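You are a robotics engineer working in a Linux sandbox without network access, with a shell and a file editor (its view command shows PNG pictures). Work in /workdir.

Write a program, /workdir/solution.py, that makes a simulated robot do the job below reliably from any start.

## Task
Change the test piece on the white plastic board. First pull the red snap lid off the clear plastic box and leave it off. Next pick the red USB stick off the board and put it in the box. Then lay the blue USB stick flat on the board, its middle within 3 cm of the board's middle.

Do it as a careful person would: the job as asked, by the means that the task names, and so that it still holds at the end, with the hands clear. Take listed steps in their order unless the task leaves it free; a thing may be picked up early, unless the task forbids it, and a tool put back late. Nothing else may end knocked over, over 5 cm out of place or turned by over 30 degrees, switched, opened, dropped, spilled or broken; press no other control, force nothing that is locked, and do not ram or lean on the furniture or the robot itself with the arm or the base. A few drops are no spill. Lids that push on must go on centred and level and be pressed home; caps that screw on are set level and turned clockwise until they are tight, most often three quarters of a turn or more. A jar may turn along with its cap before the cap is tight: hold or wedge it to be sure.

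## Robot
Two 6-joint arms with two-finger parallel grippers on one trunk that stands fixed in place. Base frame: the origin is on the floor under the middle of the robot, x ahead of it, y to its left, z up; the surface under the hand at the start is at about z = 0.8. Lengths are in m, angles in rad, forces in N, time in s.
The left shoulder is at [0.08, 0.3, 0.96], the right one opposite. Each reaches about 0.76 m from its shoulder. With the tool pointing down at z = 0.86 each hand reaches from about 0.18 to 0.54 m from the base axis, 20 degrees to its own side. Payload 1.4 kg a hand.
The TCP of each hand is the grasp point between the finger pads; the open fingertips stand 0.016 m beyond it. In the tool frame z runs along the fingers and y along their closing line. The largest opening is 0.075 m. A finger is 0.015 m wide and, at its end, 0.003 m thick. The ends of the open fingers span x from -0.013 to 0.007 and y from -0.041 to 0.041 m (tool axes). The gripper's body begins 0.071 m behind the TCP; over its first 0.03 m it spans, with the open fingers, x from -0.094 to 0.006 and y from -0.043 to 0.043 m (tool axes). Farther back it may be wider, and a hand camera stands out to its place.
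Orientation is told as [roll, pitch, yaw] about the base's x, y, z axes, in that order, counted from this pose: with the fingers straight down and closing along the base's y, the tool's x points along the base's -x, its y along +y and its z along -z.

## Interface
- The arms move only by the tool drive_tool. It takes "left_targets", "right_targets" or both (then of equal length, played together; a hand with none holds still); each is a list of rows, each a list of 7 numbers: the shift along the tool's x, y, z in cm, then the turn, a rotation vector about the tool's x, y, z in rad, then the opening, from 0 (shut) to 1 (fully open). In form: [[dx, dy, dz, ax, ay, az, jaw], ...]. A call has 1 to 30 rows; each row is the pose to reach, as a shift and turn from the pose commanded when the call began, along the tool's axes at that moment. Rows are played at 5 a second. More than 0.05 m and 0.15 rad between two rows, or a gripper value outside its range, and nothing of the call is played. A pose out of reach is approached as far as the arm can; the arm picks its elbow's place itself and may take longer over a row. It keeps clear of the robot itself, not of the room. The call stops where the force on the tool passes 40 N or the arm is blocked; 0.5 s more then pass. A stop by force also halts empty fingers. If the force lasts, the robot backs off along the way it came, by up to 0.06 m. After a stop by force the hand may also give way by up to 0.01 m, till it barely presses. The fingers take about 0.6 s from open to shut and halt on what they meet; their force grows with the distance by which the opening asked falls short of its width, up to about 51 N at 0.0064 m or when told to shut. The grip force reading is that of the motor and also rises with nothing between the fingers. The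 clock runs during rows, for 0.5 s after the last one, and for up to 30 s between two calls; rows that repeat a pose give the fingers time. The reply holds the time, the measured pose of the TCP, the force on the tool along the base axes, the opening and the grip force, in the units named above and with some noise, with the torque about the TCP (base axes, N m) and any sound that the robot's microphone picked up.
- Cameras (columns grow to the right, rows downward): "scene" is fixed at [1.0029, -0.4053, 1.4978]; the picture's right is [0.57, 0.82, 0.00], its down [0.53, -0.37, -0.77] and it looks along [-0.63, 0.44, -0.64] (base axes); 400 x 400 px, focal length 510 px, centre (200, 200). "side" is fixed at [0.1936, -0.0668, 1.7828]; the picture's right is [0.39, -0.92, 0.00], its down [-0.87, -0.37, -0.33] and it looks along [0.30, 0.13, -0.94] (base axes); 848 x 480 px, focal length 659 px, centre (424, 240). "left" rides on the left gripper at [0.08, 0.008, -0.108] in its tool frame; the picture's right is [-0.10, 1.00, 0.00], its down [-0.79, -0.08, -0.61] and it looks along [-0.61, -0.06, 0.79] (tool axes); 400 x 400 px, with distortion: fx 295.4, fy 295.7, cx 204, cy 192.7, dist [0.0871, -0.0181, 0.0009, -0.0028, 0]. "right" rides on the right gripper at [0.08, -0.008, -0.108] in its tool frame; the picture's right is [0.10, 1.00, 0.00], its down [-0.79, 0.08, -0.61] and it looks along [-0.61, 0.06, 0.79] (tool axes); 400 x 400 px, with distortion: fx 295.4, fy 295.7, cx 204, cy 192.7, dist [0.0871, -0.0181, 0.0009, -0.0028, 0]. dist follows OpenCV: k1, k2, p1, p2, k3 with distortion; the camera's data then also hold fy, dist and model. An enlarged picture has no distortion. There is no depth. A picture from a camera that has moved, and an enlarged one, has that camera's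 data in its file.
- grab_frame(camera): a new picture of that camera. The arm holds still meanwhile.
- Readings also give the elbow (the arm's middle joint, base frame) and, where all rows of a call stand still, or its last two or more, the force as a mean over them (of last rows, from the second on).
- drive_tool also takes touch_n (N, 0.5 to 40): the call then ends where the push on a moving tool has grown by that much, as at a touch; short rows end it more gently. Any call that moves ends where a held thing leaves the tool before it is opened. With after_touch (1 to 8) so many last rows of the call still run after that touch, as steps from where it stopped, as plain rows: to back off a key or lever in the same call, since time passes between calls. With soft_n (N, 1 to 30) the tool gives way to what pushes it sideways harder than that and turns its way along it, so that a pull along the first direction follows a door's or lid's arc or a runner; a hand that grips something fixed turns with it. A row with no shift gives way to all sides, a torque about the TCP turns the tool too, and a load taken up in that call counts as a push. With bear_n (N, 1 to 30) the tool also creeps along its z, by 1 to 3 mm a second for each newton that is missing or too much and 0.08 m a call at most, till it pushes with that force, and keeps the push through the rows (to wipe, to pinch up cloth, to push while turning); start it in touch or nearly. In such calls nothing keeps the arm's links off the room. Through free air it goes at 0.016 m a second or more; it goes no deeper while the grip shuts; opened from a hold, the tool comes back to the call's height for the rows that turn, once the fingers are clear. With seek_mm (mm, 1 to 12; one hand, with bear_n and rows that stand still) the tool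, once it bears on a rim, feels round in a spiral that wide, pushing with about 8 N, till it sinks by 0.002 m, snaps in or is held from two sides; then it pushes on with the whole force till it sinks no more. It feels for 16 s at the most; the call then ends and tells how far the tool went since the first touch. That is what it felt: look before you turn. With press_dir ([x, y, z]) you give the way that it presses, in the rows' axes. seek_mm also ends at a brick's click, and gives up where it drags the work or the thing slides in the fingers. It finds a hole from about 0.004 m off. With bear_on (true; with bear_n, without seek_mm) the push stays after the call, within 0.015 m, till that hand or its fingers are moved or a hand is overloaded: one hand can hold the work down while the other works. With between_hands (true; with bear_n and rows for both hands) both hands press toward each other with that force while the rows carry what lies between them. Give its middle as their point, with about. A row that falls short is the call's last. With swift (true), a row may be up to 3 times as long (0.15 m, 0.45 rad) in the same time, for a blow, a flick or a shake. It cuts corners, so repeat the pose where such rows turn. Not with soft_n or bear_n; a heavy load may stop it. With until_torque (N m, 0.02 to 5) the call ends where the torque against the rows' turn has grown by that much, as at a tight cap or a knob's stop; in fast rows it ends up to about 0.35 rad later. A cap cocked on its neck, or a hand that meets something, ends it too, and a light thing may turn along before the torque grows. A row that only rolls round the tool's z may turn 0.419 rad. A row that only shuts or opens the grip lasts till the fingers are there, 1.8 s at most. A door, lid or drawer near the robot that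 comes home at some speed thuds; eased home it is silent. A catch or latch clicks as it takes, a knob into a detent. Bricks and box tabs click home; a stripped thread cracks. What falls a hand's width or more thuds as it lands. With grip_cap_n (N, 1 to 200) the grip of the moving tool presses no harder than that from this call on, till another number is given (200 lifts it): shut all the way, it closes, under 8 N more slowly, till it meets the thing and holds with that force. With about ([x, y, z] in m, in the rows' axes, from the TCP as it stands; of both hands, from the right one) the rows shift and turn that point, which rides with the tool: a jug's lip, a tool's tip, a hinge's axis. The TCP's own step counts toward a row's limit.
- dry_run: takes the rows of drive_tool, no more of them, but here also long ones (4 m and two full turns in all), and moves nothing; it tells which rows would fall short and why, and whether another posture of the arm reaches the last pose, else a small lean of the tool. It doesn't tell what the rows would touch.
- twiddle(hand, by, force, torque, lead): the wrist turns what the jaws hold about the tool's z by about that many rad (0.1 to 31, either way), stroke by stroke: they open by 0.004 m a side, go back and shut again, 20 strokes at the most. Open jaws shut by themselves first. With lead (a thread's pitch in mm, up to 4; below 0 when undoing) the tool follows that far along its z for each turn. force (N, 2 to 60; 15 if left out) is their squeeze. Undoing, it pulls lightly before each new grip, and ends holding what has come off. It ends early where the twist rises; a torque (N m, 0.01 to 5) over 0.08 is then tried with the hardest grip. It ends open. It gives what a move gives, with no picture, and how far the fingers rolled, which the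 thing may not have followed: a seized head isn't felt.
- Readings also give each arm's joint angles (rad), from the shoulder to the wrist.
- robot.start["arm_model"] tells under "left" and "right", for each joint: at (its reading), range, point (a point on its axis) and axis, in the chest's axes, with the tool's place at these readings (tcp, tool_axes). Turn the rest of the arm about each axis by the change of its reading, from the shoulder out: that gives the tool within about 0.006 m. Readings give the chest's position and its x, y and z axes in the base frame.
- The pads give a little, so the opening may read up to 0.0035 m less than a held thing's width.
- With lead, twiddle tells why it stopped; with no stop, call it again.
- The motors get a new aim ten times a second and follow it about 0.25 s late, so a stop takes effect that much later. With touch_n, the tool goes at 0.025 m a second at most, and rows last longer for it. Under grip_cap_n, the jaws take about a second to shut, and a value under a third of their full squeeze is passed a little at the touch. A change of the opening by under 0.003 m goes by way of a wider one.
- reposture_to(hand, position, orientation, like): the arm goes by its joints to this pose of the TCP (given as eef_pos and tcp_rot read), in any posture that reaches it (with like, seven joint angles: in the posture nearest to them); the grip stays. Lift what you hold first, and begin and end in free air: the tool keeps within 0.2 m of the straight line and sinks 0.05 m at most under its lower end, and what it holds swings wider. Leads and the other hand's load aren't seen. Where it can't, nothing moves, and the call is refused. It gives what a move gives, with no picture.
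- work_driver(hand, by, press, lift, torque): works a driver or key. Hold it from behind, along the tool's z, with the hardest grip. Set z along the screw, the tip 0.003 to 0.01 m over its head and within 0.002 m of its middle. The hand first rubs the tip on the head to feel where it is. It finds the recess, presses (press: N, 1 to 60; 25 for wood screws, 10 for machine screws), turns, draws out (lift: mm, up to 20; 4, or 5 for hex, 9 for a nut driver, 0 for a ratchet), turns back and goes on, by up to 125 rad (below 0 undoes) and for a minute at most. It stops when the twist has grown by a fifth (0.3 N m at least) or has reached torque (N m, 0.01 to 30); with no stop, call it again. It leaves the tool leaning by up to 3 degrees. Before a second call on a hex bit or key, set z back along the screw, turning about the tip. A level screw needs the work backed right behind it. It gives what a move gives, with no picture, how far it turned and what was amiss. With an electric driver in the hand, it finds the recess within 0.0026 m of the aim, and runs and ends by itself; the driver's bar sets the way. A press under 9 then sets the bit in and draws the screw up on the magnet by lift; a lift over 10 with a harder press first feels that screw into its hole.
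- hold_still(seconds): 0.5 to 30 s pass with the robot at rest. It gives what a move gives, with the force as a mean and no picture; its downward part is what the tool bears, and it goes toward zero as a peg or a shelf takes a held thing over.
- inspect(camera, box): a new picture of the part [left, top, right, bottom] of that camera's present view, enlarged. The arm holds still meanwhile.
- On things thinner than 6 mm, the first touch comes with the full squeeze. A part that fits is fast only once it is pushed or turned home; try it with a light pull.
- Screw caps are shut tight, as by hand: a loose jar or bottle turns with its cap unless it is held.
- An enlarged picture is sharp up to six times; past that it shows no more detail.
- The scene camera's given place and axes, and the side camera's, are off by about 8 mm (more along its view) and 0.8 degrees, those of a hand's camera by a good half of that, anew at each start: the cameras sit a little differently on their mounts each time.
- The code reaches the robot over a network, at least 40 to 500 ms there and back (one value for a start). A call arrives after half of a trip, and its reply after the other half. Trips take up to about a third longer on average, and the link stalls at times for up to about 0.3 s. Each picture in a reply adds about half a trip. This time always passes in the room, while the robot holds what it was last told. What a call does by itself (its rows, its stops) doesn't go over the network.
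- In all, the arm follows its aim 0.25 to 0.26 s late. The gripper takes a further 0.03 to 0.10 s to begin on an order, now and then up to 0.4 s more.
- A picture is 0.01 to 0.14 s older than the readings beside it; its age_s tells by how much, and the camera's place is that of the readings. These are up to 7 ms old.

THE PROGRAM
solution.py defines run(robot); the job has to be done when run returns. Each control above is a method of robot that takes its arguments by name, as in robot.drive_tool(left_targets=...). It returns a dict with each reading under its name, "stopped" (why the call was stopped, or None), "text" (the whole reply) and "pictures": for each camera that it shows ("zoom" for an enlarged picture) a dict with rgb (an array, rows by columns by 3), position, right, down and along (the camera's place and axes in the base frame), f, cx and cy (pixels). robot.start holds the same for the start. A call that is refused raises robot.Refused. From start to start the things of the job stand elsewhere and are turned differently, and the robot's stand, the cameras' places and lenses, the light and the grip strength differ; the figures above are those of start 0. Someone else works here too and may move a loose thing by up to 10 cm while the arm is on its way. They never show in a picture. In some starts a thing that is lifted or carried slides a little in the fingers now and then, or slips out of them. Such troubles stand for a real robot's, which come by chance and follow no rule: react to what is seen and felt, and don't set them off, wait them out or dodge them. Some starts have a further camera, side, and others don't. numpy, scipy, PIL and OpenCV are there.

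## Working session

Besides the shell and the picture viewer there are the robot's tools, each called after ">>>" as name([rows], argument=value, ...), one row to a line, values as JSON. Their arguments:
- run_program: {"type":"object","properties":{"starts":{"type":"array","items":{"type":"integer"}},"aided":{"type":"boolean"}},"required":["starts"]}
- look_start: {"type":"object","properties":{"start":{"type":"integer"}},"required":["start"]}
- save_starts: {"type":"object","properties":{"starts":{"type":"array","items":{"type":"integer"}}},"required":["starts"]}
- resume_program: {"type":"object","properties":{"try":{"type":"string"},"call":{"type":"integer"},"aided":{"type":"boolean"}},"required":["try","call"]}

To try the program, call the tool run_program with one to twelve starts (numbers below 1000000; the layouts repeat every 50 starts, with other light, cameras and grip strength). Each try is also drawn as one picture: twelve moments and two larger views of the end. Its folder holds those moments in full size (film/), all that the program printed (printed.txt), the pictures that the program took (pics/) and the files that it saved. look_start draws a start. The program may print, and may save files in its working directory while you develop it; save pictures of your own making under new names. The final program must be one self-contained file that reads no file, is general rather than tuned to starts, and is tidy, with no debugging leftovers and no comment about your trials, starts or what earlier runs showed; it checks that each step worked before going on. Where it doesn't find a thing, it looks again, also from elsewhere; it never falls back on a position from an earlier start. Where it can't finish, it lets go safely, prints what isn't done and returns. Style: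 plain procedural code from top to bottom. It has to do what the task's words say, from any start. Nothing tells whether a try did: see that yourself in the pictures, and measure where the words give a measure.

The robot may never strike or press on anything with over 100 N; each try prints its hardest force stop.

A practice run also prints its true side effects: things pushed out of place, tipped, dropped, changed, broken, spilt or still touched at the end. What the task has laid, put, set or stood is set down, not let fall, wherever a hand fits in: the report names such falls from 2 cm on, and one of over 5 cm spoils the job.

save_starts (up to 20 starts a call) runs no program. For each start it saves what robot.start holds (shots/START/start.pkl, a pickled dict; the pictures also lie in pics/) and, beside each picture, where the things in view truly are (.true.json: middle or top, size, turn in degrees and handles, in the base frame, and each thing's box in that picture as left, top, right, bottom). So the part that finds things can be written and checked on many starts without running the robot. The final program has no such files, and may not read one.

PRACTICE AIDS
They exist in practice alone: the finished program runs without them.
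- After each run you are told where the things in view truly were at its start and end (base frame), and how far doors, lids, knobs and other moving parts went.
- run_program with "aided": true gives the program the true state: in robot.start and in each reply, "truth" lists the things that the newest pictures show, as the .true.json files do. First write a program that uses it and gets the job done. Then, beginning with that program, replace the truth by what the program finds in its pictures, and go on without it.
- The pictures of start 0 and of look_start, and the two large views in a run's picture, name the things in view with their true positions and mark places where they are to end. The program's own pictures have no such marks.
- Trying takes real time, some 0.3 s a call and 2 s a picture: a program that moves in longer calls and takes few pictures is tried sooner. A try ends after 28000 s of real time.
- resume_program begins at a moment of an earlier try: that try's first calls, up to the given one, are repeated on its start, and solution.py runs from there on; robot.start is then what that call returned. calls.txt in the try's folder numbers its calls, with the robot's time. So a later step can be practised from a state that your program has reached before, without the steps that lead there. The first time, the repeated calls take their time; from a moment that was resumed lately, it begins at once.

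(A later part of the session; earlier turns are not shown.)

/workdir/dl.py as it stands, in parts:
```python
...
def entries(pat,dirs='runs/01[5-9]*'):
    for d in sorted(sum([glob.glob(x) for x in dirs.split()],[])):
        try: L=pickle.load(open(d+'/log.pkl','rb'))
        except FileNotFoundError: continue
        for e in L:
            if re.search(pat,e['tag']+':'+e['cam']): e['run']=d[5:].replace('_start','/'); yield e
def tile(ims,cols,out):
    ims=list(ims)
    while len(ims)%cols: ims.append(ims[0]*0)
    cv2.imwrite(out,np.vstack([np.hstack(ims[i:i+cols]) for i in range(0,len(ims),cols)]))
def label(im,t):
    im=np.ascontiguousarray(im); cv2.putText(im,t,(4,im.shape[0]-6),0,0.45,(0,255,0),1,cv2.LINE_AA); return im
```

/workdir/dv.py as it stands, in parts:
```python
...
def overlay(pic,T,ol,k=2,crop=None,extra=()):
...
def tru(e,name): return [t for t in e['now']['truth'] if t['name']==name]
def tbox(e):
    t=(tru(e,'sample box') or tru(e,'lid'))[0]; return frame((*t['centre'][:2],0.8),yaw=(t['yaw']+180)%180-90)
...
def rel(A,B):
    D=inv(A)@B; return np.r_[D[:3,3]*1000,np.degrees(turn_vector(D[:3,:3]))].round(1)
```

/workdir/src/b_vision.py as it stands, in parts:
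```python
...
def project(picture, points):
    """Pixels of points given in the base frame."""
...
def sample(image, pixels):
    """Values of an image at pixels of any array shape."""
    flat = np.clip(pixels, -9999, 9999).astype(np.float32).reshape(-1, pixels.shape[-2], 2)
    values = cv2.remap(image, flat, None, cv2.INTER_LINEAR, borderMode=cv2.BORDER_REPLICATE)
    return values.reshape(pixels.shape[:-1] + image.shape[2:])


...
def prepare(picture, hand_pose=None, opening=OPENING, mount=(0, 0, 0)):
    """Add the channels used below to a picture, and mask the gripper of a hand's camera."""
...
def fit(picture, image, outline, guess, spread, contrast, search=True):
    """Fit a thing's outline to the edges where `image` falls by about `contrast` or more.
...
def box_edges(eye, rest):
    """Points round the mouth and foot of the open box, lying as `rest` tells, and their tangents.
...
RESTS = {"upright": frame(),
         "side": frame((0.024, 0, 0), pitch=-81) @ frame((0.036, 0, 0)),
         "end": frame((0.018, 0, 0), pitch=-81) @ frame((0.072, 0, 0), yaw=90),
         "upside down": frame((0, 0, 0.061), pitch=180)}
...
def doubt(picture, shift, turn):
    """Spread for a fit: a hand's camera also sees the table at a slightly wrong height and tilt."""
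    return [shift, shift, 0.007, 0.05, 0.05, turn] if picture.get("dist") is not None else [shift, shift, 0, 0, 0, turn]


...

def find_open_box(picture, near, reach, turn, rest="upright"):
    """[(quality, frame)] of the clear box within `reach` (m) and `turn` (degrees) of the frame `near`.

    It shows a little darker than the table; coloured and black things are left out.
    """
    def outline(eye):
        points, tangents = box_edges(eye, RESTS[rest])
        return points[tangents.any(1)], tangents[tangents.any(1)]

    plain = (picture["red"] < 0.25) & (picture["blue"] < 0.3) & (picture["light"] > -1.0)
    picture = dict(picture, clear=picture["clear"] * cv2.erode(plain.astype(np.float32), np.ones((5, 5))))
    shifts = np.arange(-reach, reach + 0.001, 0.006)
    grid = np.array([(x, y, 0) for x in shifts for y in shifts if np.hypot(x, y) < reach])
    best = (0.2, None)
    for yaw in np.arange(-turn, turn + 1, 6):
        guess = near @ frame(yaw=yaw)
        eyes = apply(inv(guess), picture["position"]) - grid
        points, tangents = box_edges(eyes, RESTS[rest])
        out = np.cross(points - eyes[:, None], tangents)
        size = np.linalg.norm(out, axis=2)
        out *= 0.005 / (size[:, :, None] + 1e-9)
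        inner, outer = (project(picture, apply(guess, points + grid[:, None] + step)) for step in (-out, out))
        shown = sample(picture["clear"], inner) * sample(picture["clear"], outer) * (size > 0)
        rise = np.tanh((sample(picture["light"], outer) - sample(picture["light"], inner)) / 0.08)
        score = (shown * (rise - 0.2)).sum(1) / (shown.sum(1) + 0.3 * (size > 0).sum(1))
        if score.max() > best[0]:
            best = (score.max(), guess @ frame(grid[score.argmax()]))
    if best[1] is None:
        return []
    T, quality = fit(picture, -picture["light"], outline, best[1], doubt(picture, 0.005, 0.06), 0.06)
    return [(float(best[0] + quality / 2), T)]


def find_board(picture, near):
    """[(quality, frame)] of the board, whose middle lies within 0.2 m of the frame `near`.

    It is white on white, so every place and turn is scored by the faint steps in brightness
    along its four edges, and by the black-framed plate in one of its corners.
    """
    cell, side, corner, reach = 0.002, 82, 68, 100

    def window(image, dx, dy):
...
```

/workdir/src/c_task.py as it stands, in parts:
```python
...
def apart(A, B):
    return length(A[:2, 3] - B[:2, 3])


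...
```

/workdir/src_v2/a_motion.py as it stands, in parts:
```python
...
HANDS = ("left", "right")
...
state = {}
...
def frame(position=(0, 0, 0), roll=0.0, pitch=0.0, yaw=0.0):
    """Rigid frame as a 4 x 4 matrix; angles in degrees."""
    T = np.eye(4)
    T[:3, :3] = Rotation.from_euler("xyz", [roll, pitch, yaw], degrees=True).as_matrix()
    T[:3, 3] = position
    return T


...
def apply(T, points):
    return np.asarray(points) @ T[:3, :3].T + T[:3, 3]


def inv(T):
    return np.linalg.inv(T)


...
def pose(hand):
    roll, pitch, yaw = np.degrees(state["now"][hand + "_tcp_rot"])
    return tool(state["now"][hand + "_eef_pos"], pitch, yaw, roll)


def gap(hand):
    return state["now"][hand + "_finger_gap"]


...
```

```bash
cd /workdir && cat src/z_dev.py; cat tr.sh; ls runs | tail -20; ./tr.sh 024_start105 0 400 | head -120
```

```text
# ================================================================ development wrapper
import pickle, sys, traceback, time
np.set_printoptions(precision=3, suppress=True, linewidth=200)
LOG, TRACE, DEPTH = [], open("trace.txt", "w"), [0]
def short(v):
    if isinstance(v, np.ndarray) and v.shape == (4, 4):
        return f"<{v[0,3]:.3f} {v[1,3]:.3f} {v[2,3]:.3f} h{heading(v):.0f} t{np.degrees(np.arccos(min(1,abs(v[2,2])))):.0f}>"
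    if isinstance(v, (list, tuple)):
        return "[" + " ".join(short(x) for x in v[:5]) + "]" if len(v) < 12 else "[..]"
    if isinstance(v, (float, np.floating)): return f"{v:.3f}"
    if isinstance(v, dict): return "pic"
    return "" if callable(v) else str(v)
def note(*a):
    print(f"{state['now']['time']:6.1f} " + " " * DEPTH[0] + " ".join(map(str, a)), file=TRACE, flush=True)
def traced(name, enter):
    f = globals()[name]
    def g(*a, **k):
        if enter: note(">" + name, *map(short, a))
        DEPTH[0] += 1
        try: r = f(*a, **k)
        finally: DEPTH[0] -= 1
        if not enter or r is not None: note(name, *([] if enter else map(short, a)), "=", short(r))
        return r
    globals()[name] = g
for n in "find_workplace take_lid_off put_red_in_box lay_blue_on_board lift_closed_box grip_underside pinch_held_rim pull_lid lay_lid_aside hand_over_box stand_box pick lay put_in_box carry approach set_down let_go withdraw_left pinch_fallen fallen_box tip_upright put_box_back".split():
    if n in globals(): traced(n, True)
for n in "lower find_lids fallen_boxes find_open_box find_board sticks relay_spot search".split():
    traced(n, False)
_see = see_underside
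def see_underside(box, *a):
    T = _see(box, *a)
    D = None if T is None else inv(T) @ pose("left") @ inv(UNDERSIDE)
    note("underside", None if T is None else np.r_[D[:3, 3] * 1000, np.degrees(turn_vector(D[:3, :3]))].round(1), f"q={FIT[0]:.2f}")
    return T
FIT = [0]; _fit = fit
def fit(*a, **k):
    r = _fit(*a, **k); FIT[0] = r[1]; return r
SLIPS = {}; TODO = []
def maybe_slip():
    names = [f.name for f in traceback.extract_stack()]
    for item in list(TODO):
        where, hand, count = item
        if all(w in names for w in where.split("/")) and holds(hand):
            item[2] -= 1
            if count > 0: continue
            TODO.remove(item); note("EMULATED SLIP", where, hand, short(pose(hand)))
            away = np.zeros(6)
            if gap(hand) > 0.06: away[:3] = (inv(pose(hand)) @ pose(hand) @ inv(UNDERSIDE) @ frame((0, 0.11, 0)) @ UNDERSIDE)[:3, 3] * 100
            _call("drive_tool", **{hand + "_targets": [[0] * 6 + [min(1, gap(hand) / OPENING + 0.45)]] * 1 + [[*map(float, away), 1]] * 6 + [[*map(float, away), 0]] * 5}, swift=True)
            return dict(stopped="emulated", text="")
_call = call; CALLS = [0]; LAST = {}
def call(name, **arguments):
    before = {h: (holds(h), state["jaw"][h]) for h in HANDS} if LAST else None
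    r = (name == "drive_tool" and maybe_slip()) or _call(name, **arguments); CALLS[0] += 1
    stack = [f.name for f in traceback.extract_stack() if f.name in globals() and f.name not in ("call", "look", "run", "g")]
    heard = [l for l in r["text"].split("\n") if l.startswith("heard")]
    if r.get("stopped") or heard: note("!!", CALLS[0], stack[-3:], str(r.get("stopped"))[:110], *heard); print(state["now"]["time"], stack[-2:], str(r.get("stopped"))[:30], *heard)
    for h in HANDS:
        if abs(gap(h) - LAST.get(h, 0.075)) > 0.0015:
            note("gap", h, gap(h), "call", CALLS[0], short(pose(h)), stack[-2:])
            if stack[-1] != "set_jaw" and LAST.get(h, 0) > 0.004 and gap(h) < 0.003: print(state["now"]["time"], "LOST", h, LAST[h], stack[-3:], short(pose(h)))
        LAST[h] = gap(h)
    if name == "grab_frame":
        cam = arguments["camera"]
        LOG.append(dict(tag=f"{len(LOG)}_" + "/".join(stack[-2:]), cam=cam, pic=r["pictures"][cam], now=dict(state["now"]), mounts={h: list(m) for h, m in state["mounts"].items()}))
        note("pic", len(LOG) - 1, cam, "call", CALLS[0], short(pose(cam)) if cam in HANDS else "",
             *[f"{t['name'][:3]}{t['centre']}{t['yaw']:.0f}t{t.get('tilt')}".replace(" ", "") for t in r.get("truth", []) if t["name"] in ("lid", "sample box") or t["name"] == "usb stick" and t["centre"][0] < 0.6 and t["centre"][1] > -0.4])
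    return r
_run = run
class NoSide:
    def __init__(s, robot):
        s._r = robot; s.start = dict(robot.start); s.start["pictures"] = {k: v for k, v in robot.start["pictures"].items() if k != "side"}
    def __getattr__(s, k): return getattr(s._r, k)
def run(robot):
    if "left" not in robot.start["pictures"] or "side" not in robot.start["pictures"]:
        robot.start["pictures"] = {c: robot.grab_frame(camera=c)["pictures"][c] for c in ("left", "right", "scene", "side")}
    if "arm_model" not in robot.start: robot.start["arm_model"] = pickle.load(open("/workdir/shots/0/start.pkl", "rb"))["arm_model"]
    for t in robot.start.get("truth", []):
        if t["name"] == "sample box": TODO[:] = [list(x) for x in SLIPS.get(tuple(round(1000 * v) for v in t["centre"][:2]), SLIPS.get(None, []))]
    try:
        _run(NoSide(robot) if NO_SIDE else robot)
    except Exception:
        print("CRASH", traceback.format_exc())
    print("time", state["now"]["time"], "calls", CALLS[0], "pics", len(LOG), {h: (1000 * np.median(m, 0)).round() for h, m in state["mounts"].items() if m})
    pickle.dump(LOG, open("log.pkl", "wb"))
NO_SIDE = False
def resumed(home, board, mounts, first, jaws=(1.0, 1.0)):
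    global find_workplace, take_lid_off
    def setup():
        state.update(home=home, box=home, board=board, mounts={h: [np.array(m) / 1000] * 5 for h, m in zip(HANDS, mounts)}, jaw=dict(zip(HANDS, jaws)))
        state["table"] = []
        return True
    find_workplace, take_lid_off = setup, first
#!/bin/bash
# tr.sh rundir from to [grep -v pattern]
awk -v a=${2:-0} -v b=${3:-99999} '$1>=a && $1<=b' runs/$1/trace.txt | grep -v "^ *[0-9.]* *search" | sed 's/  */ /g; s/ sam\[.*//' | grep -vE "${4:-XXXX}" | cut -c1-170
020_start107
020_start113
020_start116
020_start118
020_start119
020_start120
020_start121
020_start122
020_start123
020_start124
020_start125
021_start105
022_start105
023_start105
023_start107
023_start113
023_start116
023_start118
023_start120
024_start105
 121.7 >put_box_back
 121.7 >fallen_box
 121.7 gap right 0.0498 call 1 <0.269 -0.548 0.993 h-8 t5> ['fallen_box', 'survey']
 121.7 pic 0 side call 1
 121.7 pic 1 scene call 2
 121.7 find_open_box pic <0.468 -0.043 0.800 h0 t0> 0.220 90 upright = [[0.572 <0.495 -0.064 0.800 h-58 t0>]]
 121.7 find_open_box pic <0.468 -0.043 0.800 h0 t0> 0.220 180 side = [[1.041 <0.495 -0.050 0.800 h122 t0>]]
 121.7 find_open_box pic <0.468 -0.043 0.800 h0 t0> 0.220 180 end = [[0.710 <0.461 -0.061 0.800 h123 t0>]]
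 121.7 find_open_box pic <0.468 -0.043 0.800 h0 t0> 0.220 90 upside down = [[0.623 <0.507 -0.066 0.800 h-59 t0>]]
 121.7 fallen_boxes pic <0.468 -0.043 0.800 h0 t0> 0.220 = [[0.572 [upright <0.495 -0.064 0.800 h-58 t0>]] [1.041 [side <0.495 -0.050 0.800 h122 t0>]] [0.710 [end <0.461 
 121.7 find_open_box pic <0.468 -0.043 0.800 h0 t0> 0.220 90 upright = [[0.735 <0.492 -0.033 0.800 h-58 t0>]]
 121.7 find_open_box pic <0.468 -0.043 0.800 h0 t0> 0.220 180 side = [[0.923 <0.490 -0.033 0.800 h121 t0>]]
 121.7 find_open_box pic <0.468 -0.043 0.800 h0 t0> 0.220 180 end = [[0.552 <0.515 -0.030 0.800 h-91 t0>]]
 121.7 find_open_box pic <0.468 -0.043 0.800 h0 t0> 0.220 90 upside down = [[0.835 <0.486 -0.027 0.800 h-59 t0>]]
 121.7 fallen_boxes pic <0.468 -0.043 0.800 h0 t0> 0.220 = [[0.735 [upright <0.492 -0.033 0.800 h-58 t0>]] [0.923 [side <0.490 -0.033 0.800 h121 t0>]] [0.552 [end <0.515 
 155.9 gap right 0.0749 call 3 <0.269 -0.548 0.993 h-6 t5> ['fallen_box', 'set_jaw']
 161.4 pic 2 right call 5 <0.418 -0.093 1.040 h61 t18>
 161.4 find_open_box pic <0.495 -0.050 0.800 h122 t0> 0.060 90 upright = [[0.489 <0.515 -0.013 0.803 h136 t1>]]
 161.4 find_open_box pic <0.495 -0.050 0.800 h122 t0> 0.060 180 side = [[0.959 <0.504 -0.024 0.821 h124 t2>]]
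 161.4 find_open_box pic <0.495 -0.050 0.800 h122 t0> 0.060 180 end = [[0.743 <0.480 -0.038 0.805 h126 t7>]]
 161.4 find_open_box pic <0.495 -0.050 0.800 h122 t0> 0.060 90 upside down = [[0.614 <0.529 -0.019 0.806 h126 t3>]]
 161.4 fallen_boxes pic <0.495 -0.050 0.800 h122 t0> 0.060 = [[0.489 [upright <0.515 -0.013 0.800 h136 t0>]] [0.959 [side <0.504 -0.024 0.800 h124 t0>]] [0.743 [end <0.48
 161.4 find_open_box pic <0.495 -0.050 0.800 h122 t0> 0.060 90 upright = [[0.570 <0.496 -0.064 0.800 h122 t0>]]
 161.4 find_open_box pic <0.495 -0.050 0.800 h122 t0> 0.060 180 side = [[1.073 <0.495 -0.050 0.800 h122 t0>]]
 161.4 find_open_box pic <0.495 -0.050 0.800 h122 t0> 0.060 180 end = [[0.788 <0.462 -0.061 0.800 h123 t0>]]
 161.4 find_open_box pic <0.495 -0.050 0.800 h122 t0> 0.060 90 upside down = [[0.642 <0.507 -0.066 0.800 h122 t0>]]
 161.4 fallen_boxes pic <0.495 -0.050 0.800 h122 t0> 0.060 = [[0.570 [upright <0.496 -0.064 0.800 h122 t0>]] [1.073 [side <0.495 -0.050 0.800 h122 t0>]] [0.788 [end <0.46
 161.4 find_open_box pic <0.495 -0.050 0.800 h122 t0> 0.060 90 upright = [[0.739 <0.491 -0.033 0.800 h122 t0>]]
 161.4 find_open_box pic <0.495 -0.050 0.800 h122 t0> 0.060 180 side = [[0.899 <0.490 -0.033 0.800 h122 t0>]]
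 161.4 find_open_box pic <0.495 -0.050 0.800 h122 t0> 0.060 180 end = [[0.531 <0.516 -0.031 0.800 h-92 t0>]]
 161.4 find_open_box pic <0.495 -0.050 0.800 h122 t0> 0.060 90 upside down = [[0.834 <0.486 -0.027 0.800 h121 t0>]]
 161.4 fallen_boxes pic <0.495 -0.050 0.800 h122 t0> 0.060 = [[0.739 [upright <0.491 -0.033 0.800 h122 t0>]] [0.899 [side <0.490 -0.033 0.800 h122 t0>]] [0.531 [end <0.51
 161.4 fallen_box = [side <0.504 -0.024 0.800 h124 t0>]
 161.4 >tip_upright <0.504 -0.024 0.800 h124 t0> 0.089
 168.8 gap right 0.0 call 6 <0.419 -0.092 1.041 h61 t18> ['tip_upright', 'set_jaw']
 180.0 lower right <0.544 -0.082 0.877 h60 t22> 0.030 0.000 = -0.000
 186.8 gap right 0.04 call 17 <0.473 0.025 0.947 h58 t23> ['tip_upright', 'set_jaw']
 186.8 >fallen_box
 194.3 pic 3 side call 20
 194.3 pic 4 scene call 21
 194.3 find_open_box pic <0.468 -0.043 0.800 h0 t0> 0.220 90 upright = [[0.914 <0.425 -0.004 0.800 h-38 t0>]]
 194.3 find_open_box pic <0.468 -0.043 0.800 h0 t0> 0.220 180 side = [[0.701 <0.432 -0.007 0.800 h-35 t0>]]
 194.3 find_open_box pic <0.468 -0.043 0.800 h0 t0> 0.220 180 end = [[0.405 <0.379 -0.242 0.800 h84 t0>]]
 194.3 find_open_box pic <0.468 -0.043 0.800 h0 t0> 0.220 90 upside down = [[0.879 <0.432 -0.009 0.800 h-37 t0>]]
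 194.3 fallen_boxes pic <0.468 -0.043 0.800 h0 t0> 0.220 = [[0.914 [upright <0.425 -0.004 0.800 h-38 t0>]] [0.701 [side <0.432 -0.007 0.800 h-35 t0>]] [0.405 [end <0.379 
 194.3 find_open_box pic <0.468 -0.043 0.800 h0 t0> 0.220 90 upright = [[0.937 <0.413 0.025 0.800 h-36 t0>]]
 194.3 find_open_box pic <0.468 -0.043 0.800 h0 t0> 0.220 180 side = [[0.769 <0.421 0.020 0.800 h-39 t0>]]
 194.3 find_open_box pic <0.468 -0.043 0.800 h0 t0> 0.220 180 end = [[0.602 <0.440 -0.044 0.800 h-35 t0>]]
 194.3 find_open_box pic <0.468 -0.043 0.800 h0 t0> 0.220 90 upside down = [[0.949 <0.408 0.035 0.800 h-34 t0>]]
 194.3 fallen_boxes pic <0.468 -0.043 0.800 h0 t0> 0.220 = [[0.937 [upright <0.413 0.025 0.800 h-36 t0>]] [0.769 [side <0.421 0.020 0.800 h-39 t0>]] [0.602 [end <0.440 -0
 226.1 gap right 0.075 call 22 <0.269 -0.551 0.989 h-3 t5> ['fallen_box', 'set_jaw']
 232.1 pic 5 right call 24 <0.349 -0.012 1.043 h87 t15>
 232.1 find_open_box pic <0.408 0.035 0.800 h-34 t0> 0.060 90 upright = [[0.874 <0.439 0.041 0.822 h-36 t6>]]
 232.1 find_open_box pic <0.408 0.035 0.800 h-34 t0> 0.060 180 side = [[0.776 <0.440 0.043 0.817 h-35 t12>]]
 232.1 find_open_box pic <0.408 0.035 0.800 h-34 t0> 0.060 180 end = [[0.732 <0.408 0.028 0.808 h146 t6>]]
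 232.1 find_open_box pic <0.408 0.035 0.800 h-34 t0> 0.060 90 upside down = [[0.799 <0.448 0.041 0.825 h-37 t6>]]
 232.1 fallen_boxes pic <0.408 0.035 0.800 h-34 t0> 0.060 = [[0.874 [upright <0.439 0.041 0.800 h-36 t0>]] [0.776 [side <0.440 0.043 0.800 h-35 t0>]] [0.732 [end <0.408 0
 232.1 find_open_box pic <0.408 0.035 0.800 h-34 t0> 0.060 90 upright = [[0.946 <0.425 -0.003 0.800 h-38 t0>]]
 232.1 find_open_box pic <0.408 0.035 0.800 h-34 t0> 0.060 180 side = [[0.734 <0.432 -0.007 0.800 h-35 t0>]]
 232.1 find_open_box pic <0.408 0.035 0.800 h-34 t0> 0.060 180 end = [[0.470 <0.403 0.037 0.800 h101 t0>]]
 232.1 find_open_box pic <0.408 0.035 0.800 h-34 t0> 0.060 90 upside down = [[0.905 <0.432 -0.009 0.800 h-37 t0>]]
 232.1 fallen_boxes pic <0.408 0.035 0.800 h-34 t0> 0.060 = [[0.946 [upright <0.425 -0.003 0.800 h-38 t0>]] [0.734 [side <0.432 -0.007 0.800 h-35 t0>]] [0.470 [end <0.403
 232.1 find_open_box pic <0.408 0.035 0.800 h-34 t0> 0.060 90 upright = [[0.927 <0.413 0.025 0.800 h-36 t0>]]
 232.1 find_open_box pic <0.408 0.035 0.800 h-34 t0> 0.060 180 side = [[0.741 <0.423 0.019 0.800 h-36 t0>]]
 232.1 find_open_box pic <0.408 0.035 0.800 h-34 t0> 0.060 180 end = [[0.434 <0.459 0.013 0.800 h92 t0>]]
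 232.1 find_open_box pic <0.408 0.035 0.800 h-34 t0> 0.060 90 upside down = [[0.950 <0.408 0.035 0.800 h-34 t0>]]
 232.1 fallen_boxes pic <0.408 0.035 0.800 h-34 t0> 0.060 = [[0.927 [upright <0.413 0.025 0.800 h-36 t0>]] [0.741 [side <0.423 0.019 0.800 h-36 t0>]] [0.434 [end <0.459 0
 232.1 fallen_box = [upright <0.439 0.041 0.800 h-36 t0>]
 232.1 >pinch_fallen <0.439 0.041 0.800 h-36 t0> <-0.040 0.000 0.060 h-90 t4> 0.004
 237.5 gap right 0.04 call 25 <0.350 -0.011 1.043 h87 t15> ['pinch_fallen', 'set_jaw']
 237.5 >approach right <0.439 0.041 0.800 h-36 t0> [0.040] 0.030
 240.8 pic 6 right call 27 <0.385 0.001 0.980 h5 t13>
 240.8 find_open_box pic <0.439 0.041 0.800 h-36 t0> 0.120 30 = [[0.704 <0.406 -0.007 0.796 h-33 t1>]]
 245.3 pic 7 right call 30 <0.358 -0.011 0.897 h-100 t3>
 245.3 find_open_box pic <0.406 -0.007 0.800 h-33 t0> 0.120 30 = [[0.632 <0.393 -0.012 0.790 h-36 t2>]]
 249.2 approach = [<0.393 -0.012 0.790 h-36 t2> <0.359 0.010 0.850 h-80 t5>]
 256.2 lower right <0.359 0.010 0.850 h-80 t5> 0.008 0.004 = -0.006
 258.0 gap right 0.009 call 40 <0.359 0.009 0.841 h-78 t6> ['pinch_fallen', 'set_jaw']
 260.3 gap right 0.0058 call 41 <0.357 0.006 0.884 h-105 t5> ['move', 'follow']
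 261.4 >stand_box <-0.040 0.000 0.060 h-90 t4>
 264.8 >set_down right <0.498 -0.080 0.860 h-87 t4> 0.030
 275.1 lower right <0.498 -0.080 0.860 h-87 t4> 0.008 0.030 = 0.012
 276.6 gap right 0.0296 call 53 <0.502 -0.077 0.878 h-84 t4> ['set_down', 'set_jaw']
 279.6 set_down = True
 279.6 stand_box = True
 282.3 pic 8 side call 58
 282.3 pic 9 scene call 59
 282.3 find_open_box pic <0.538 -0.078 0.800 h3 t0> 0.130 30 = [[0.937 <0.537 -0.050 0.800 h9 t0>]]
 282.3 find_open_box pic <0.538 -0.078 0.800 h3 t0> 0.130 30 = [[0.872 <0.531 -0.027 0.800 h7 t0>]]
 282.3 put_box_back = True
 282.3 >put_red_in_box
 285.6 pic 10 side call 61
 285.6 pic 11 scene call 62
 285.6 find_open_box pic <0.538 -0.078 0.800 h3 t0> 0.130 30 = [[1.028 <0.536 -0.049 0.800 h9 t0>]]
 285.6 find_open_box pic <0.538 -0.078 0.800 h3 t0> 0.130 30 = [[0.891 <0.531 -0.027 0.800 h7 t0>]]
 285.6 sticks pic red = [[0.978 <0.338 0.196 0.813 h-91 t0>]]
 285.6 sticks pic red = [[1.000 <0.329 0.223 0.813 h-92 t0>]]
 285.6 >carry red <0.329 0.223 0.813 h-92 t0> [..] [pic pic]
 285.6 >pick left red <0.329 0.223 0.813 h-92 t0>
 291.6 gap left 0.04 call 63 <0.272 0.551 0.988 h-16 t6> ['pick', 'set_jaw']
 291.6 >approach left <0.329 0.223 0.813 h-92 t0> [0.070 0.025]
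 296.0 pic 12 left call 65 <0.234 0.228 0.980 h-1 t21>
 296.0 sticks pic red = [[0.891 <0.335 0.216 0.813 h-87 t0>]]
 302.0 pic 13 left call 68 <0.335 0.217 0.899 h4 t22>
 302.0 sticks pic red = [[0.848 <0.336 0.205 0.811 h-86 t1>]]
 307.4 pic 14 left call 72 <0.334 0.205 0.851 h4 t23>
 307.4 sticks pic red = [[0.482 <0.305 0.295 0.813 h-85 t0>] [0.482 <0.305 0.295 0.813 h-84 t0>]]
 315.3 pic 15 left call 76 <0.242 0.196 0.980 h1 t24>
 315.3 sticks pic red = [[0.848 <0.306 0.307 0.816 h-83 t1>]]
 319.0 pic 16 left call 78 <0.209 0.297 0.984 h10 t24>
 319.0 sticks pic red = [[0.913 <0.303 0.311 0.815 h-84 t0>]]
 325.6 pic 17 left call 82 <0.304 0.311 0.902 h4 t22>
 325.6 sticks pic red = [[0.848 <0.312 0.300 0.810 h-84 t1>]]
 330.4 pic 18 left call 85 <0.312 0.300 0.853 h6 t23>
 330.4 sticks pic red = [[0.870 <0.314 0.298 0.809 h-84 t0>]]
 333.9 approach = [<0.314 0.298 0.809 h-84 t0> <0.314 0.298 0.826 h5 t22>]
 341.6 lower left <0.314 0.298 0.826 h5 t22> 0.008 0.030 = 0.002
 343.2 gap left 0.0184 call 96 <0.314 0.299 0.828 h6 t23> ['pick', 'set_jaw']
 346.9 pick = <0.314 0.298 0.809 h-84 t0>
 346.9 >put_in_box left
```

```bash
cd /workdir && cat dv.py; echo ------; cat dl.py; echo -----; cat ml.py; echo; grep -n "pic [5-9] " runs/024_start105/trace.txt | cut -c1-260
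```

```text
from dl import *
import os
src=''.join(open('/workdir/src/'+f).read() for f in ('a_motion.py','b_vision.py','c_task.py'))
exec(compile(src,'src','exec'))
def hp(e,h=None):
    state['now']=e['now']; return pose(h or e['cam'])
def overlay(pic,T,ol,k=2,crop=None,extra=()):
    im=cv2.resize(pic['rgb'][:,:,::-1],None,fx=k,fy=k,interpolation=cv2.INTER_CUBIC)
    P,t=ol(apply(inv(T),pic['position'])); uv,n=edge_normals(pic,T,P,t)
    for (u,v),m in zip((uv+0.5)*k-0.5,n):
        cv2.line(im,(int(round(u)),int(round(v))),(int(round(u+4*m[0])),int(round(v+4*m[1]))),(0,255,255),1); cv2.circle(im,(int(round(u)),int(round(v))),1,(0,255,0),-1)
    c=cv2.resize(pic['clear'],None,fx=k,fy=k)>0.5
    ct=cv2.findContours(c.astype(np.uint8),cv2.RETR_LIST,cv2.CHAIN_APPROX_SIMPLE)[0]; cv2.drawContours(im,ct,-1,(255,100,0),1)
    if crop: im=im[int(crop[1]*k):int(crop[3]*k),int(crop[0]*k):int(crop[2]*k)]
    return im
_M={}
def mount(e,h=None):
    h=h or e['cam']; key=(e['run'],h)
    if key not in _M:
        f='/workdir/runs/'+e['run'].replace('/','_start')
        try: _M[key]=np.load(f+f'/mount_{h}.npy')
        except FileNotFoundError:
            A=[]
            for q in entries('^(start|park|overview|red_hi|redR_hi|lid_hi|blue_hi|box_left|lid_left|redput_after).*:'+h,f[9:]):
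                H=hp(q); g=gap(h); pic=prepare(q['pic'])
                T,s=fit(pic,-pic['light'],lambda eye:finger_outline(g),H,[.004]*3+[0]*3,0.4)
                if s>0.9: A.append(-(inv(H)@T)[:3,3])
            _M[key]=np.median(A,0); np.save(f+f'/mount_{h}.npy',_M[key])
    return _M[key]
def prep(e):
    if e['cam'] not in HANDS: return prepare(e['pic'])
    m=mount(e); H=hp(e); return prepare(e['pic'],H,gap(e['cam']),m)
def tru(e,name): return [t for t in e['now']['truth'] if t['name']==name]
def tbox(e):
    t=(tru(e,'sample box') or tru(e,'lid'))[0]; return frame((*t['centre'][:2],0.8),yaw=(t['yaw']+180)%180-90)
BOTTOM = tool((0, 0.025, 0.006), -110, -90) @ frame((0.007, 0, -0.016))
def rel(A,B):
    D=inv(A)@B; return np.r_[D[:3,3]*1000,np.degrees(turn_vector(D[:3,:3]))].round(1)
------
import sys,pickle,re,glob,types; sys.path.insert(0,'/workdir/src')
import numpy as np,cv2
np.set_printoptions(precision=4,suppress=True,linewidth=170)
def entries(pat,dirs='runs/01[5-9]*'):
    for d in sorted(sum([glob.glob(x) for x in dirs.split()],[])):
        try: L=pickle.load(open(d+'/log.pkl','rb'))
        except FileNotFoundError: continue
        for e in L:
            if re.search(pat,e['tag']+':'+e['cam']): e['run']=d[5:].replace('_start','/'); yield e
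def tile(ims,cols,out):
    ims=list(ims)
    while len(ims)%cols: ims.append(ims[0]*0)
    cv2.imwrite(out,np.vstack([np.hstack(ims[i:i+cols]) for i in range(0,len(ims),cols)]))
def label(im,t):
    im=np.ascontiguousarray(im); cv2.putText(im,t,(4,im.shape[0]-6),0,0.45,(0,255,0),1,cv2.LINE_AA); return im
-----
# montage from logs: ml.py out cols size tagregex[:cam] rundirs...
import sys,pickle,re,cv2,numpy as np
out=sys.argv[1]; cols=int(sys.argv[2]); S=int(sys.argv[3]); pat=sys.argv[4]; ims=[]
for d in sys.argv[5:]:
    for e in pickle.load(open(d+'/log.pkl','rb')):
        if not re.search(pat,e['tag']+':'+e['cam']): continue
        im=e['pic']['rgb'][:,:,::-1]; h,w=im.shape[:2]; k=S/max(h,w)
        im=cv2.resize(im,(int(w*k),int(h*k)),interpolation=cv2.INTER_AREA if k<1 else cv2.INTER_CUBIC)
        c=np.zeros((S,S,3),np.uint8); c[:im.shape[0],:im.shape[1]]=im
        cv2.putText(c,d.split('start')[-1]+' '+e['tag']+':'+e['cam'][0],(5,S-8),0,0.5,(0,255,0),1,cv2.LINE_AA); ims.append(c)
while len(ims)%cols: ims.append(ims[0]*0)
cv2.imwrite(out,np.vstack([np.hstack(ims[i:i+cols]) for i in range(0,len(ims),cols)]))

54: 232.1   pic 5 right call 24 <0.349 -0.012 1.043 h87 t15> sam[0.424,0.007,0.837]-128t6 usb[0.339,0.202,0.817]178t0 usb[0.384,-0.138,0.804]-90t0 lid[0.364,-0.313,0.813]-115t3
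74: 240.8    pic 6 right call 27 <0.385 0.001 0.980 h5 t13> sam[0.424,0.007,0.837]-128t6 usb[0.339,0.202,0.817]178t0 usb[0.384,-0.138,0.804]-90t0 lid[0.364,-0.313,0.813]-115t3
76: 245.3    pic 7 right call 30 <0.358 -0.011 0.897 h-100 t3> sam[0.424,0.007,0.837]-128t6 usb[0.339,0.202,0.817]178t0 usb[0.384,-0.138,0.804]-90t0 lid[0.364,-0.313,0.813]-115t3
88: 282.3  pic 8 side call 58  sam[0.533,-0.04,0.83]-83t0 usb[0.339,0.202,0.817]178t0 usb[0.384,-0.138,0.804]-90t0 lid[0.364,-0.313,0.813]-115t3
89: 282.3  pic 9 scene call 59  sam[0.533,-0.04,0.83]-83t0 usb[0.339,0.202,0.817]178t0 usb[0.384,-0.138,0.804]-90t0 lid[0.364,-0.313,0.813]-115t3
```

```bash
cd /workdir && cat > t.py <<'EOF'
from dv import *
L=pickle.load(open('runs/024_start105/log.pkl','rb'))
def prep2(e):
    if e['cam'] not in HANDS: return prepare(e['pic'])
    state['now']=e['now']; h=e['cam']
    return prepare(e['pic'],pose(h),gap(h),np.median(e['mounts'][h],0))
def ol(eye):
    p,t=box_edges(eye,RESTS['upright']); return p[t.any(1)],t[t.any(1)]
ims=[]
for i,near in ((5,frame((0.408,0.035,0.8),yaw=-34)),(6,frame((0.439,0.041,0.8),yaw=-36)),(7,frame((0.406,-0.007,0.8),yaw=-33))):
    p=prep2(L[i]); r=find_open_box(p,near,0.12,30); print(r[0][0],r[0][1][:3,3])
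    ims.append(overlay(p,r[0][1],ol,k=1.4))
tile(ims,3,'v/a.png')
EOF
python t.py
```

```text
0.8672944196322669 [0.4387 0.0411 0.8223]
0.7243143803655765 [ 0.4061 -0.0068  0.7958]
0.8839505021152003 [0.4295 0.0442 0.7962]
```

View /workdir/v/a.png

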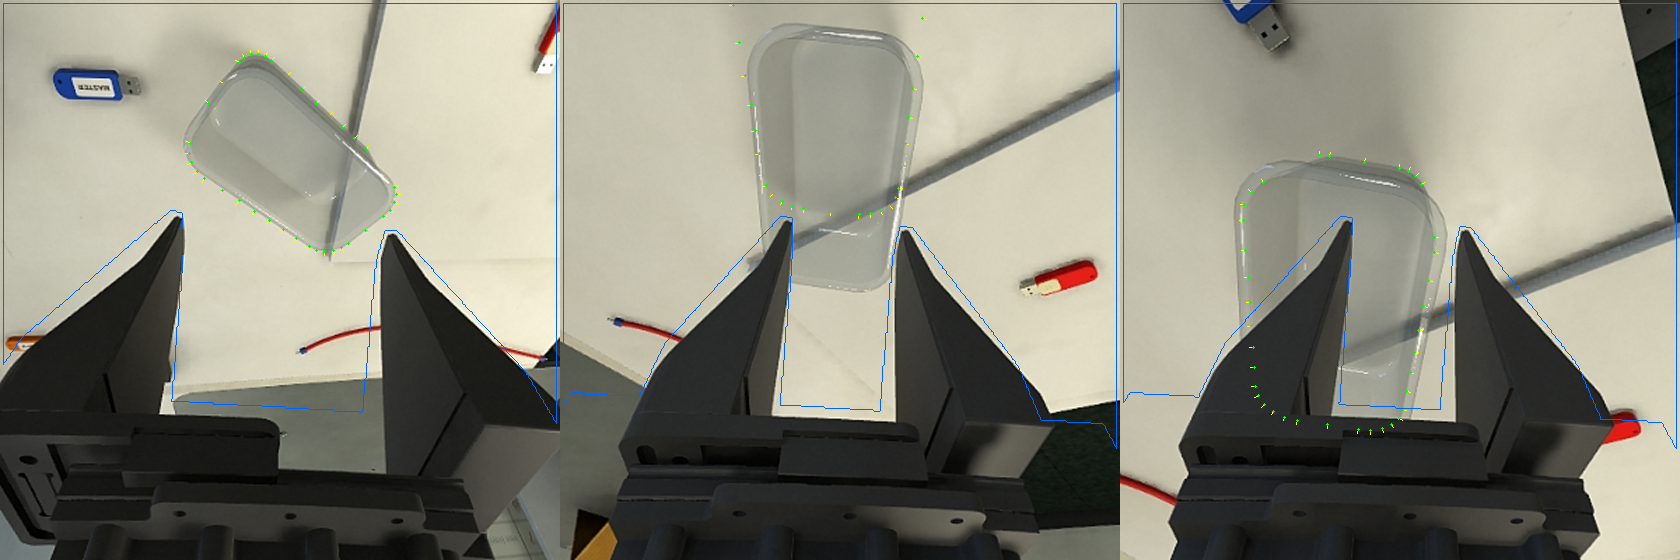

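```bash
cd /workdir && cp -r src src_v3 && python - <<'EOF'
s=open('src/b_vision.py').read()
a=s.index('def find_open_box'); b=s.index('def find_board')
new='''def find_open_box(picture, near, reach, turn, rest="upright"):
    """[(quality, frame)] of the clear box within `reach` (m) and `turn` (degrees) of the frame `near`.

    It shows a little darker than the table; coloured and black things are left out.
    """
    def outline(eye):
        points, tangents = box_edges(eye, RESTS[rest])
        return points[tangents.any(1)], tangents[tangents.any(1)]

    def scores(T, shifts):
        eyes = apply(inv(T), picture["position"]) - shifts
        points, tangents = box_edges(eyes, RESTS[rest])
        out = np.cross(points - eyes[:, None], tangents)
        size = np.linalg.norm(out, axis=2)
        out *= 0.005 / (size[:, :, None] + 1e-9)
        inner, outer = (project(picture, apply(T, points + shifts[:, None] + step)) for step in (-out, out))
        shown = sample(picture["clear"], inner) * sample(picture["clear"], outer) * (size > 0)
        rise = np.tanh((sample(picture["light"], outer) - sample(picture["light"], inner)) / 0.08)
        return (shown * (rise - 0.2)).sum(1) / (shown.sum(1) + 0.3 * (size > 0).sum(1))

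    plain = (picture["red"] < 0.25) & (picture["blue"] < 0.3) & (picture["light"] > -1.0)
    picture = dict(picture, clear=picture["clear"] * cv2.erode(plain.astype(np.float32), np.ones((5, 5))))
    steps = np.arange(-reach, reach + 0.001, 0.006)
    grid = np.array([(x, y, 0) for x in steps for y in steps if np.hypot(x, y) < reach])
    turned = [near @ frame(yaw=yaw) for yaw in np.arange(-turn, turn + 1, 6)]
    score = np.array([scores(T, grid) for T in turned])
    places = np.array([apply(T, grid) for T in turned])
    least = max(0.2, score.max() - 0.12)
    found = []
    while score.max() > least and len(found) < 4:
        row, column = np.unravel_index(score.argmax(), score.shape)
        T, quality = fit(picture, -picture["light"], outline, turned[row] @ frame(grid[column]),
                         doubt(picture, 0.005, 0.06), 0.06)
        found.append((float(max(score[row, column], scores(T, np.zeros((1, 3)))[0]) + quality / 2), T))
        score[np.linalg.norm(places - places[row, column], axis=2) < 0.02] = 0
    return sorted(found, key=lambda hit: -hit[0])[:1]


'''
open('src/b_vision.py','w').write(s[:a]+new+s[b:])
EOF
cat > t.py <<'EOF'
from dv import *
import time
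new=find_open_box
g={}; exec(''.join(open('/workdir/src_v3/'+f).read() for f in ('a_motion.py','b_vision.py')),g); old=g['find_open_box']
def prep2(e):
    if e['cam'] not in HANDS: return prepare(e['pic'])
    state['now']=e['now']; h=e['cam']
    return prepare(e['pic'],pose(h),gap(h),np.median(e['mounts'][h],0))
def ol(eye):
    p,t=box_edges(eye,RESTS['upright']); return p[t.any(1)],t[t.any(1)]
ims=[]; n=0; Q=[]
for e in entries('(put_in_box/approach|pinch_fallen/approach)','runs/019* runs/02*'):
    t=tru(e,'sample box')
    if not t or t[0].get('tilt',0)>10: continue
    near=tbox(e); p=prep2(e)
    a=old(p,near,0.12,30); b=new(p,near,0.12,30); n+=1
    if not a or not b: print(e['run'],e['tag'],'none',a,b); continue
    Q.append((a[0][0],b[0][0]))
    d=apart(a[0][1],b[0][1])
    if d>0.008:
        print(e['run'],e['tag'],round(a[0][0],2),round(b[0][0],2),rel(near,a[0][1])[:3],rel(near,b[0][1])[:3])
        ims+= [label(overlay(p,a[0][1],ol,k=1),'old '+e['run']),label(overlay(p,b[0][1],ol,k=1),'new')]
print(n,np.percentile(Q,[0,10,50],axis=0))
if ims: tile(ims,4,'v/a.png')
EOF
time python t.py
```

```text
019/115 33_put_in_box/approach 0.85 0.91 [ 0.9 30.2  0.5] [0.3 2.6 0.2]
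020/113 23_put_in_box/approach 0.72 0.84 [ -4.3 -32.5  11.2] [  3.7 -15.6   4. ]
023/105 36_put_in_box/approach 0.75 0.82 [14.6 35.7  7.7] [18.6 14.2 15.7]
023/107 19_pinch_fallen/approach 0.88 0.92 [ 4.4 21.3 10.9] [  5.8  45.6 -10.3]
024/105 6_pinch_fallen/approach 0.73 0.9 [ -5.6 -21.9  -4.2] [-13.5  37.4  13.2]
024/105 20_put_in_box/approach 0.58 0.87 [-26.7   6.4  -2.6] [-4.5 -2.7 -6. ]
56 [[0.5822 0.7073]
 [0.7498 0.8122]
 [0.8837 0.9079]]
real	1m9.316s
user	1m5.170s
sys	0m1.973s
```

View /workdir/v/a.png

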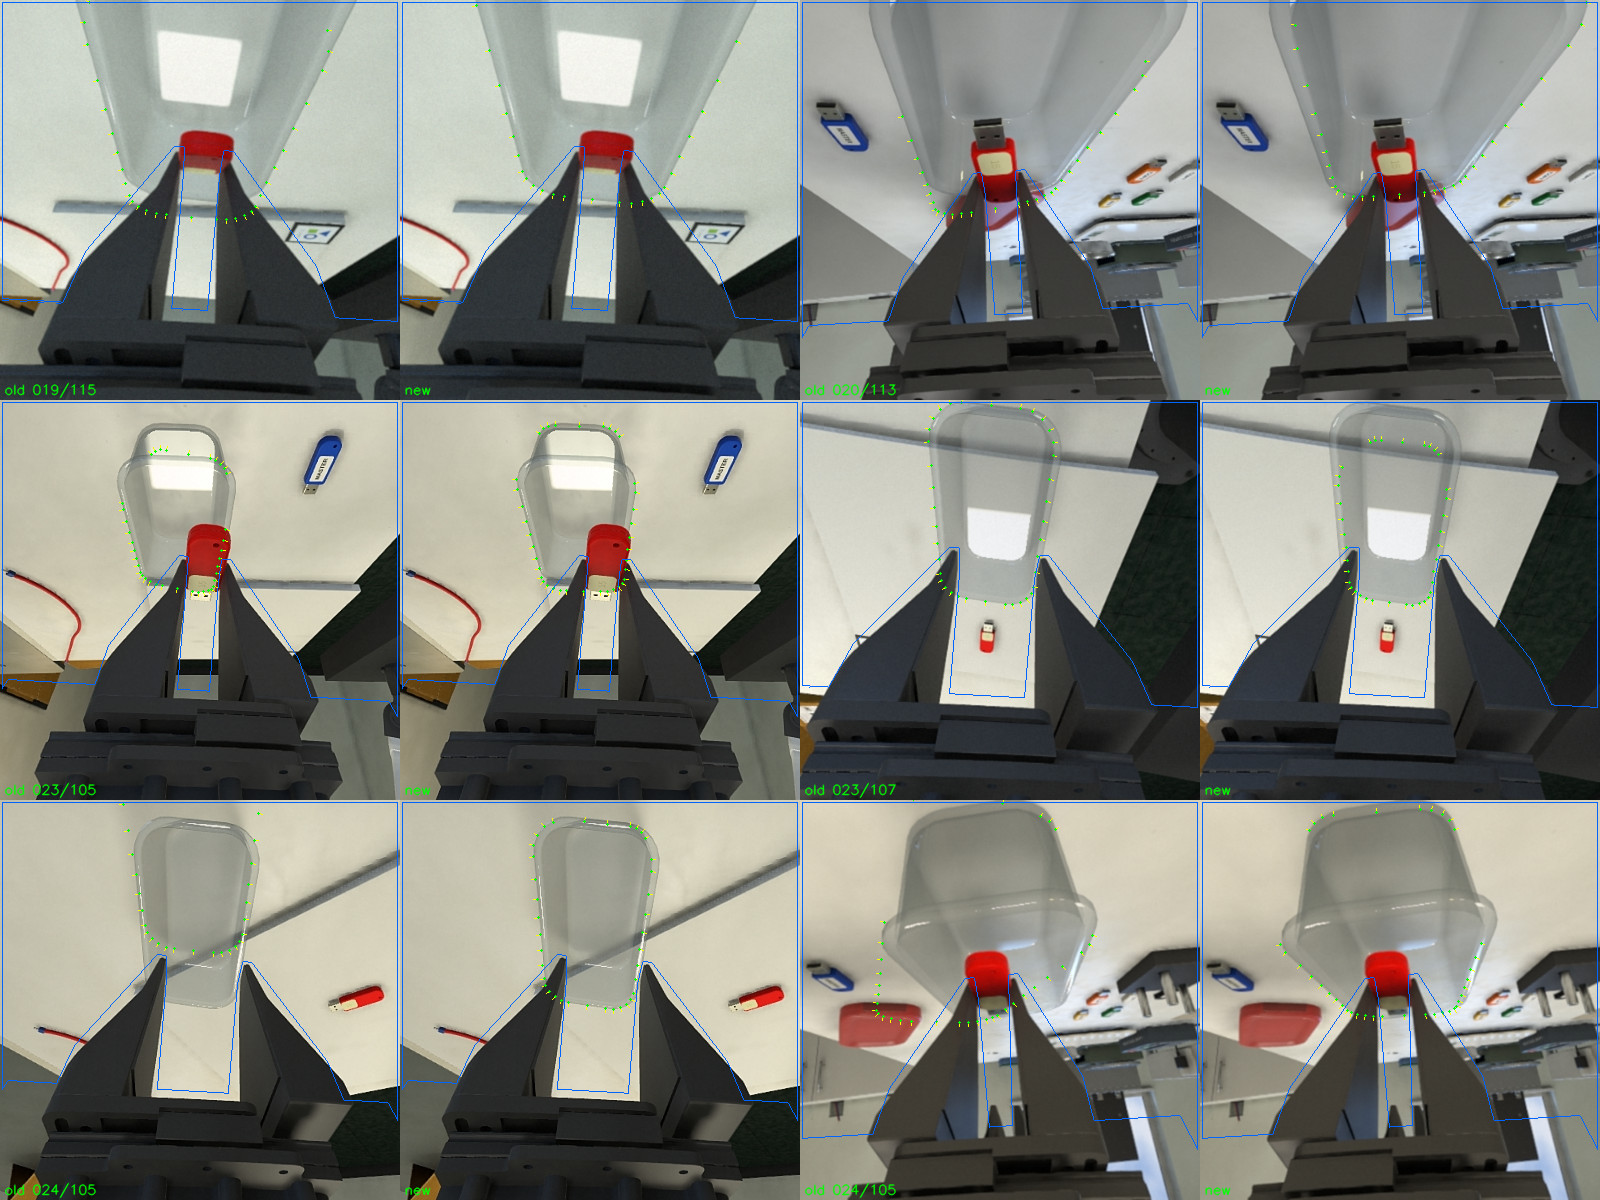

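```bash
cd /workdir && cat stats.py | head -40; ls runs/020_start119
```

```text
import pickle, json, sys, glob, numpy as np
for i in range(60):
    T={}
    for f in sorted(glob.glob(f'shots/{i}/pics/*.true.json')):
        for t in json.load(open(f))['things']:
            T[(t['name'],tuple(t['centre']))]=t
    s=pickle.load(open(f'shots/{i}/start.pkl','rb'))
    g=lambda n:[t for t in T.values() if t['name']==n]
    b=g('sample box')[0]; w=g('white plastic board')[0]
    us=g('usb stick'); r=[u for u in us if u['centre'][2]>0.81][0]; bl=min([u for u in us if u['centre'][2]<0.81],key=lambda u:u['centre'][0])
    ps=g('pin stand')
    print(i,'side' in s['pictures'],'box',b['centre'][:2],b['yaw'],b['size'],'board',w['centre'][:2],w['yaw'],'red',r['centre'][:2],'blue',bl['centre'][:2],bl['yaw'],'pins',ps[0]['centre'][:2] if ps else None, np.round(s['right_eef_pos'],2), sorted(set(t['name'] for t in T.values())-{'sample box','usb stick','white plastic board','camera target plate','lid','dowel pin','pin stand','red test lead'}))
calls.txt
film
film.png
log.pkl
pics
printed.txt
solution.py
trace.txt
```

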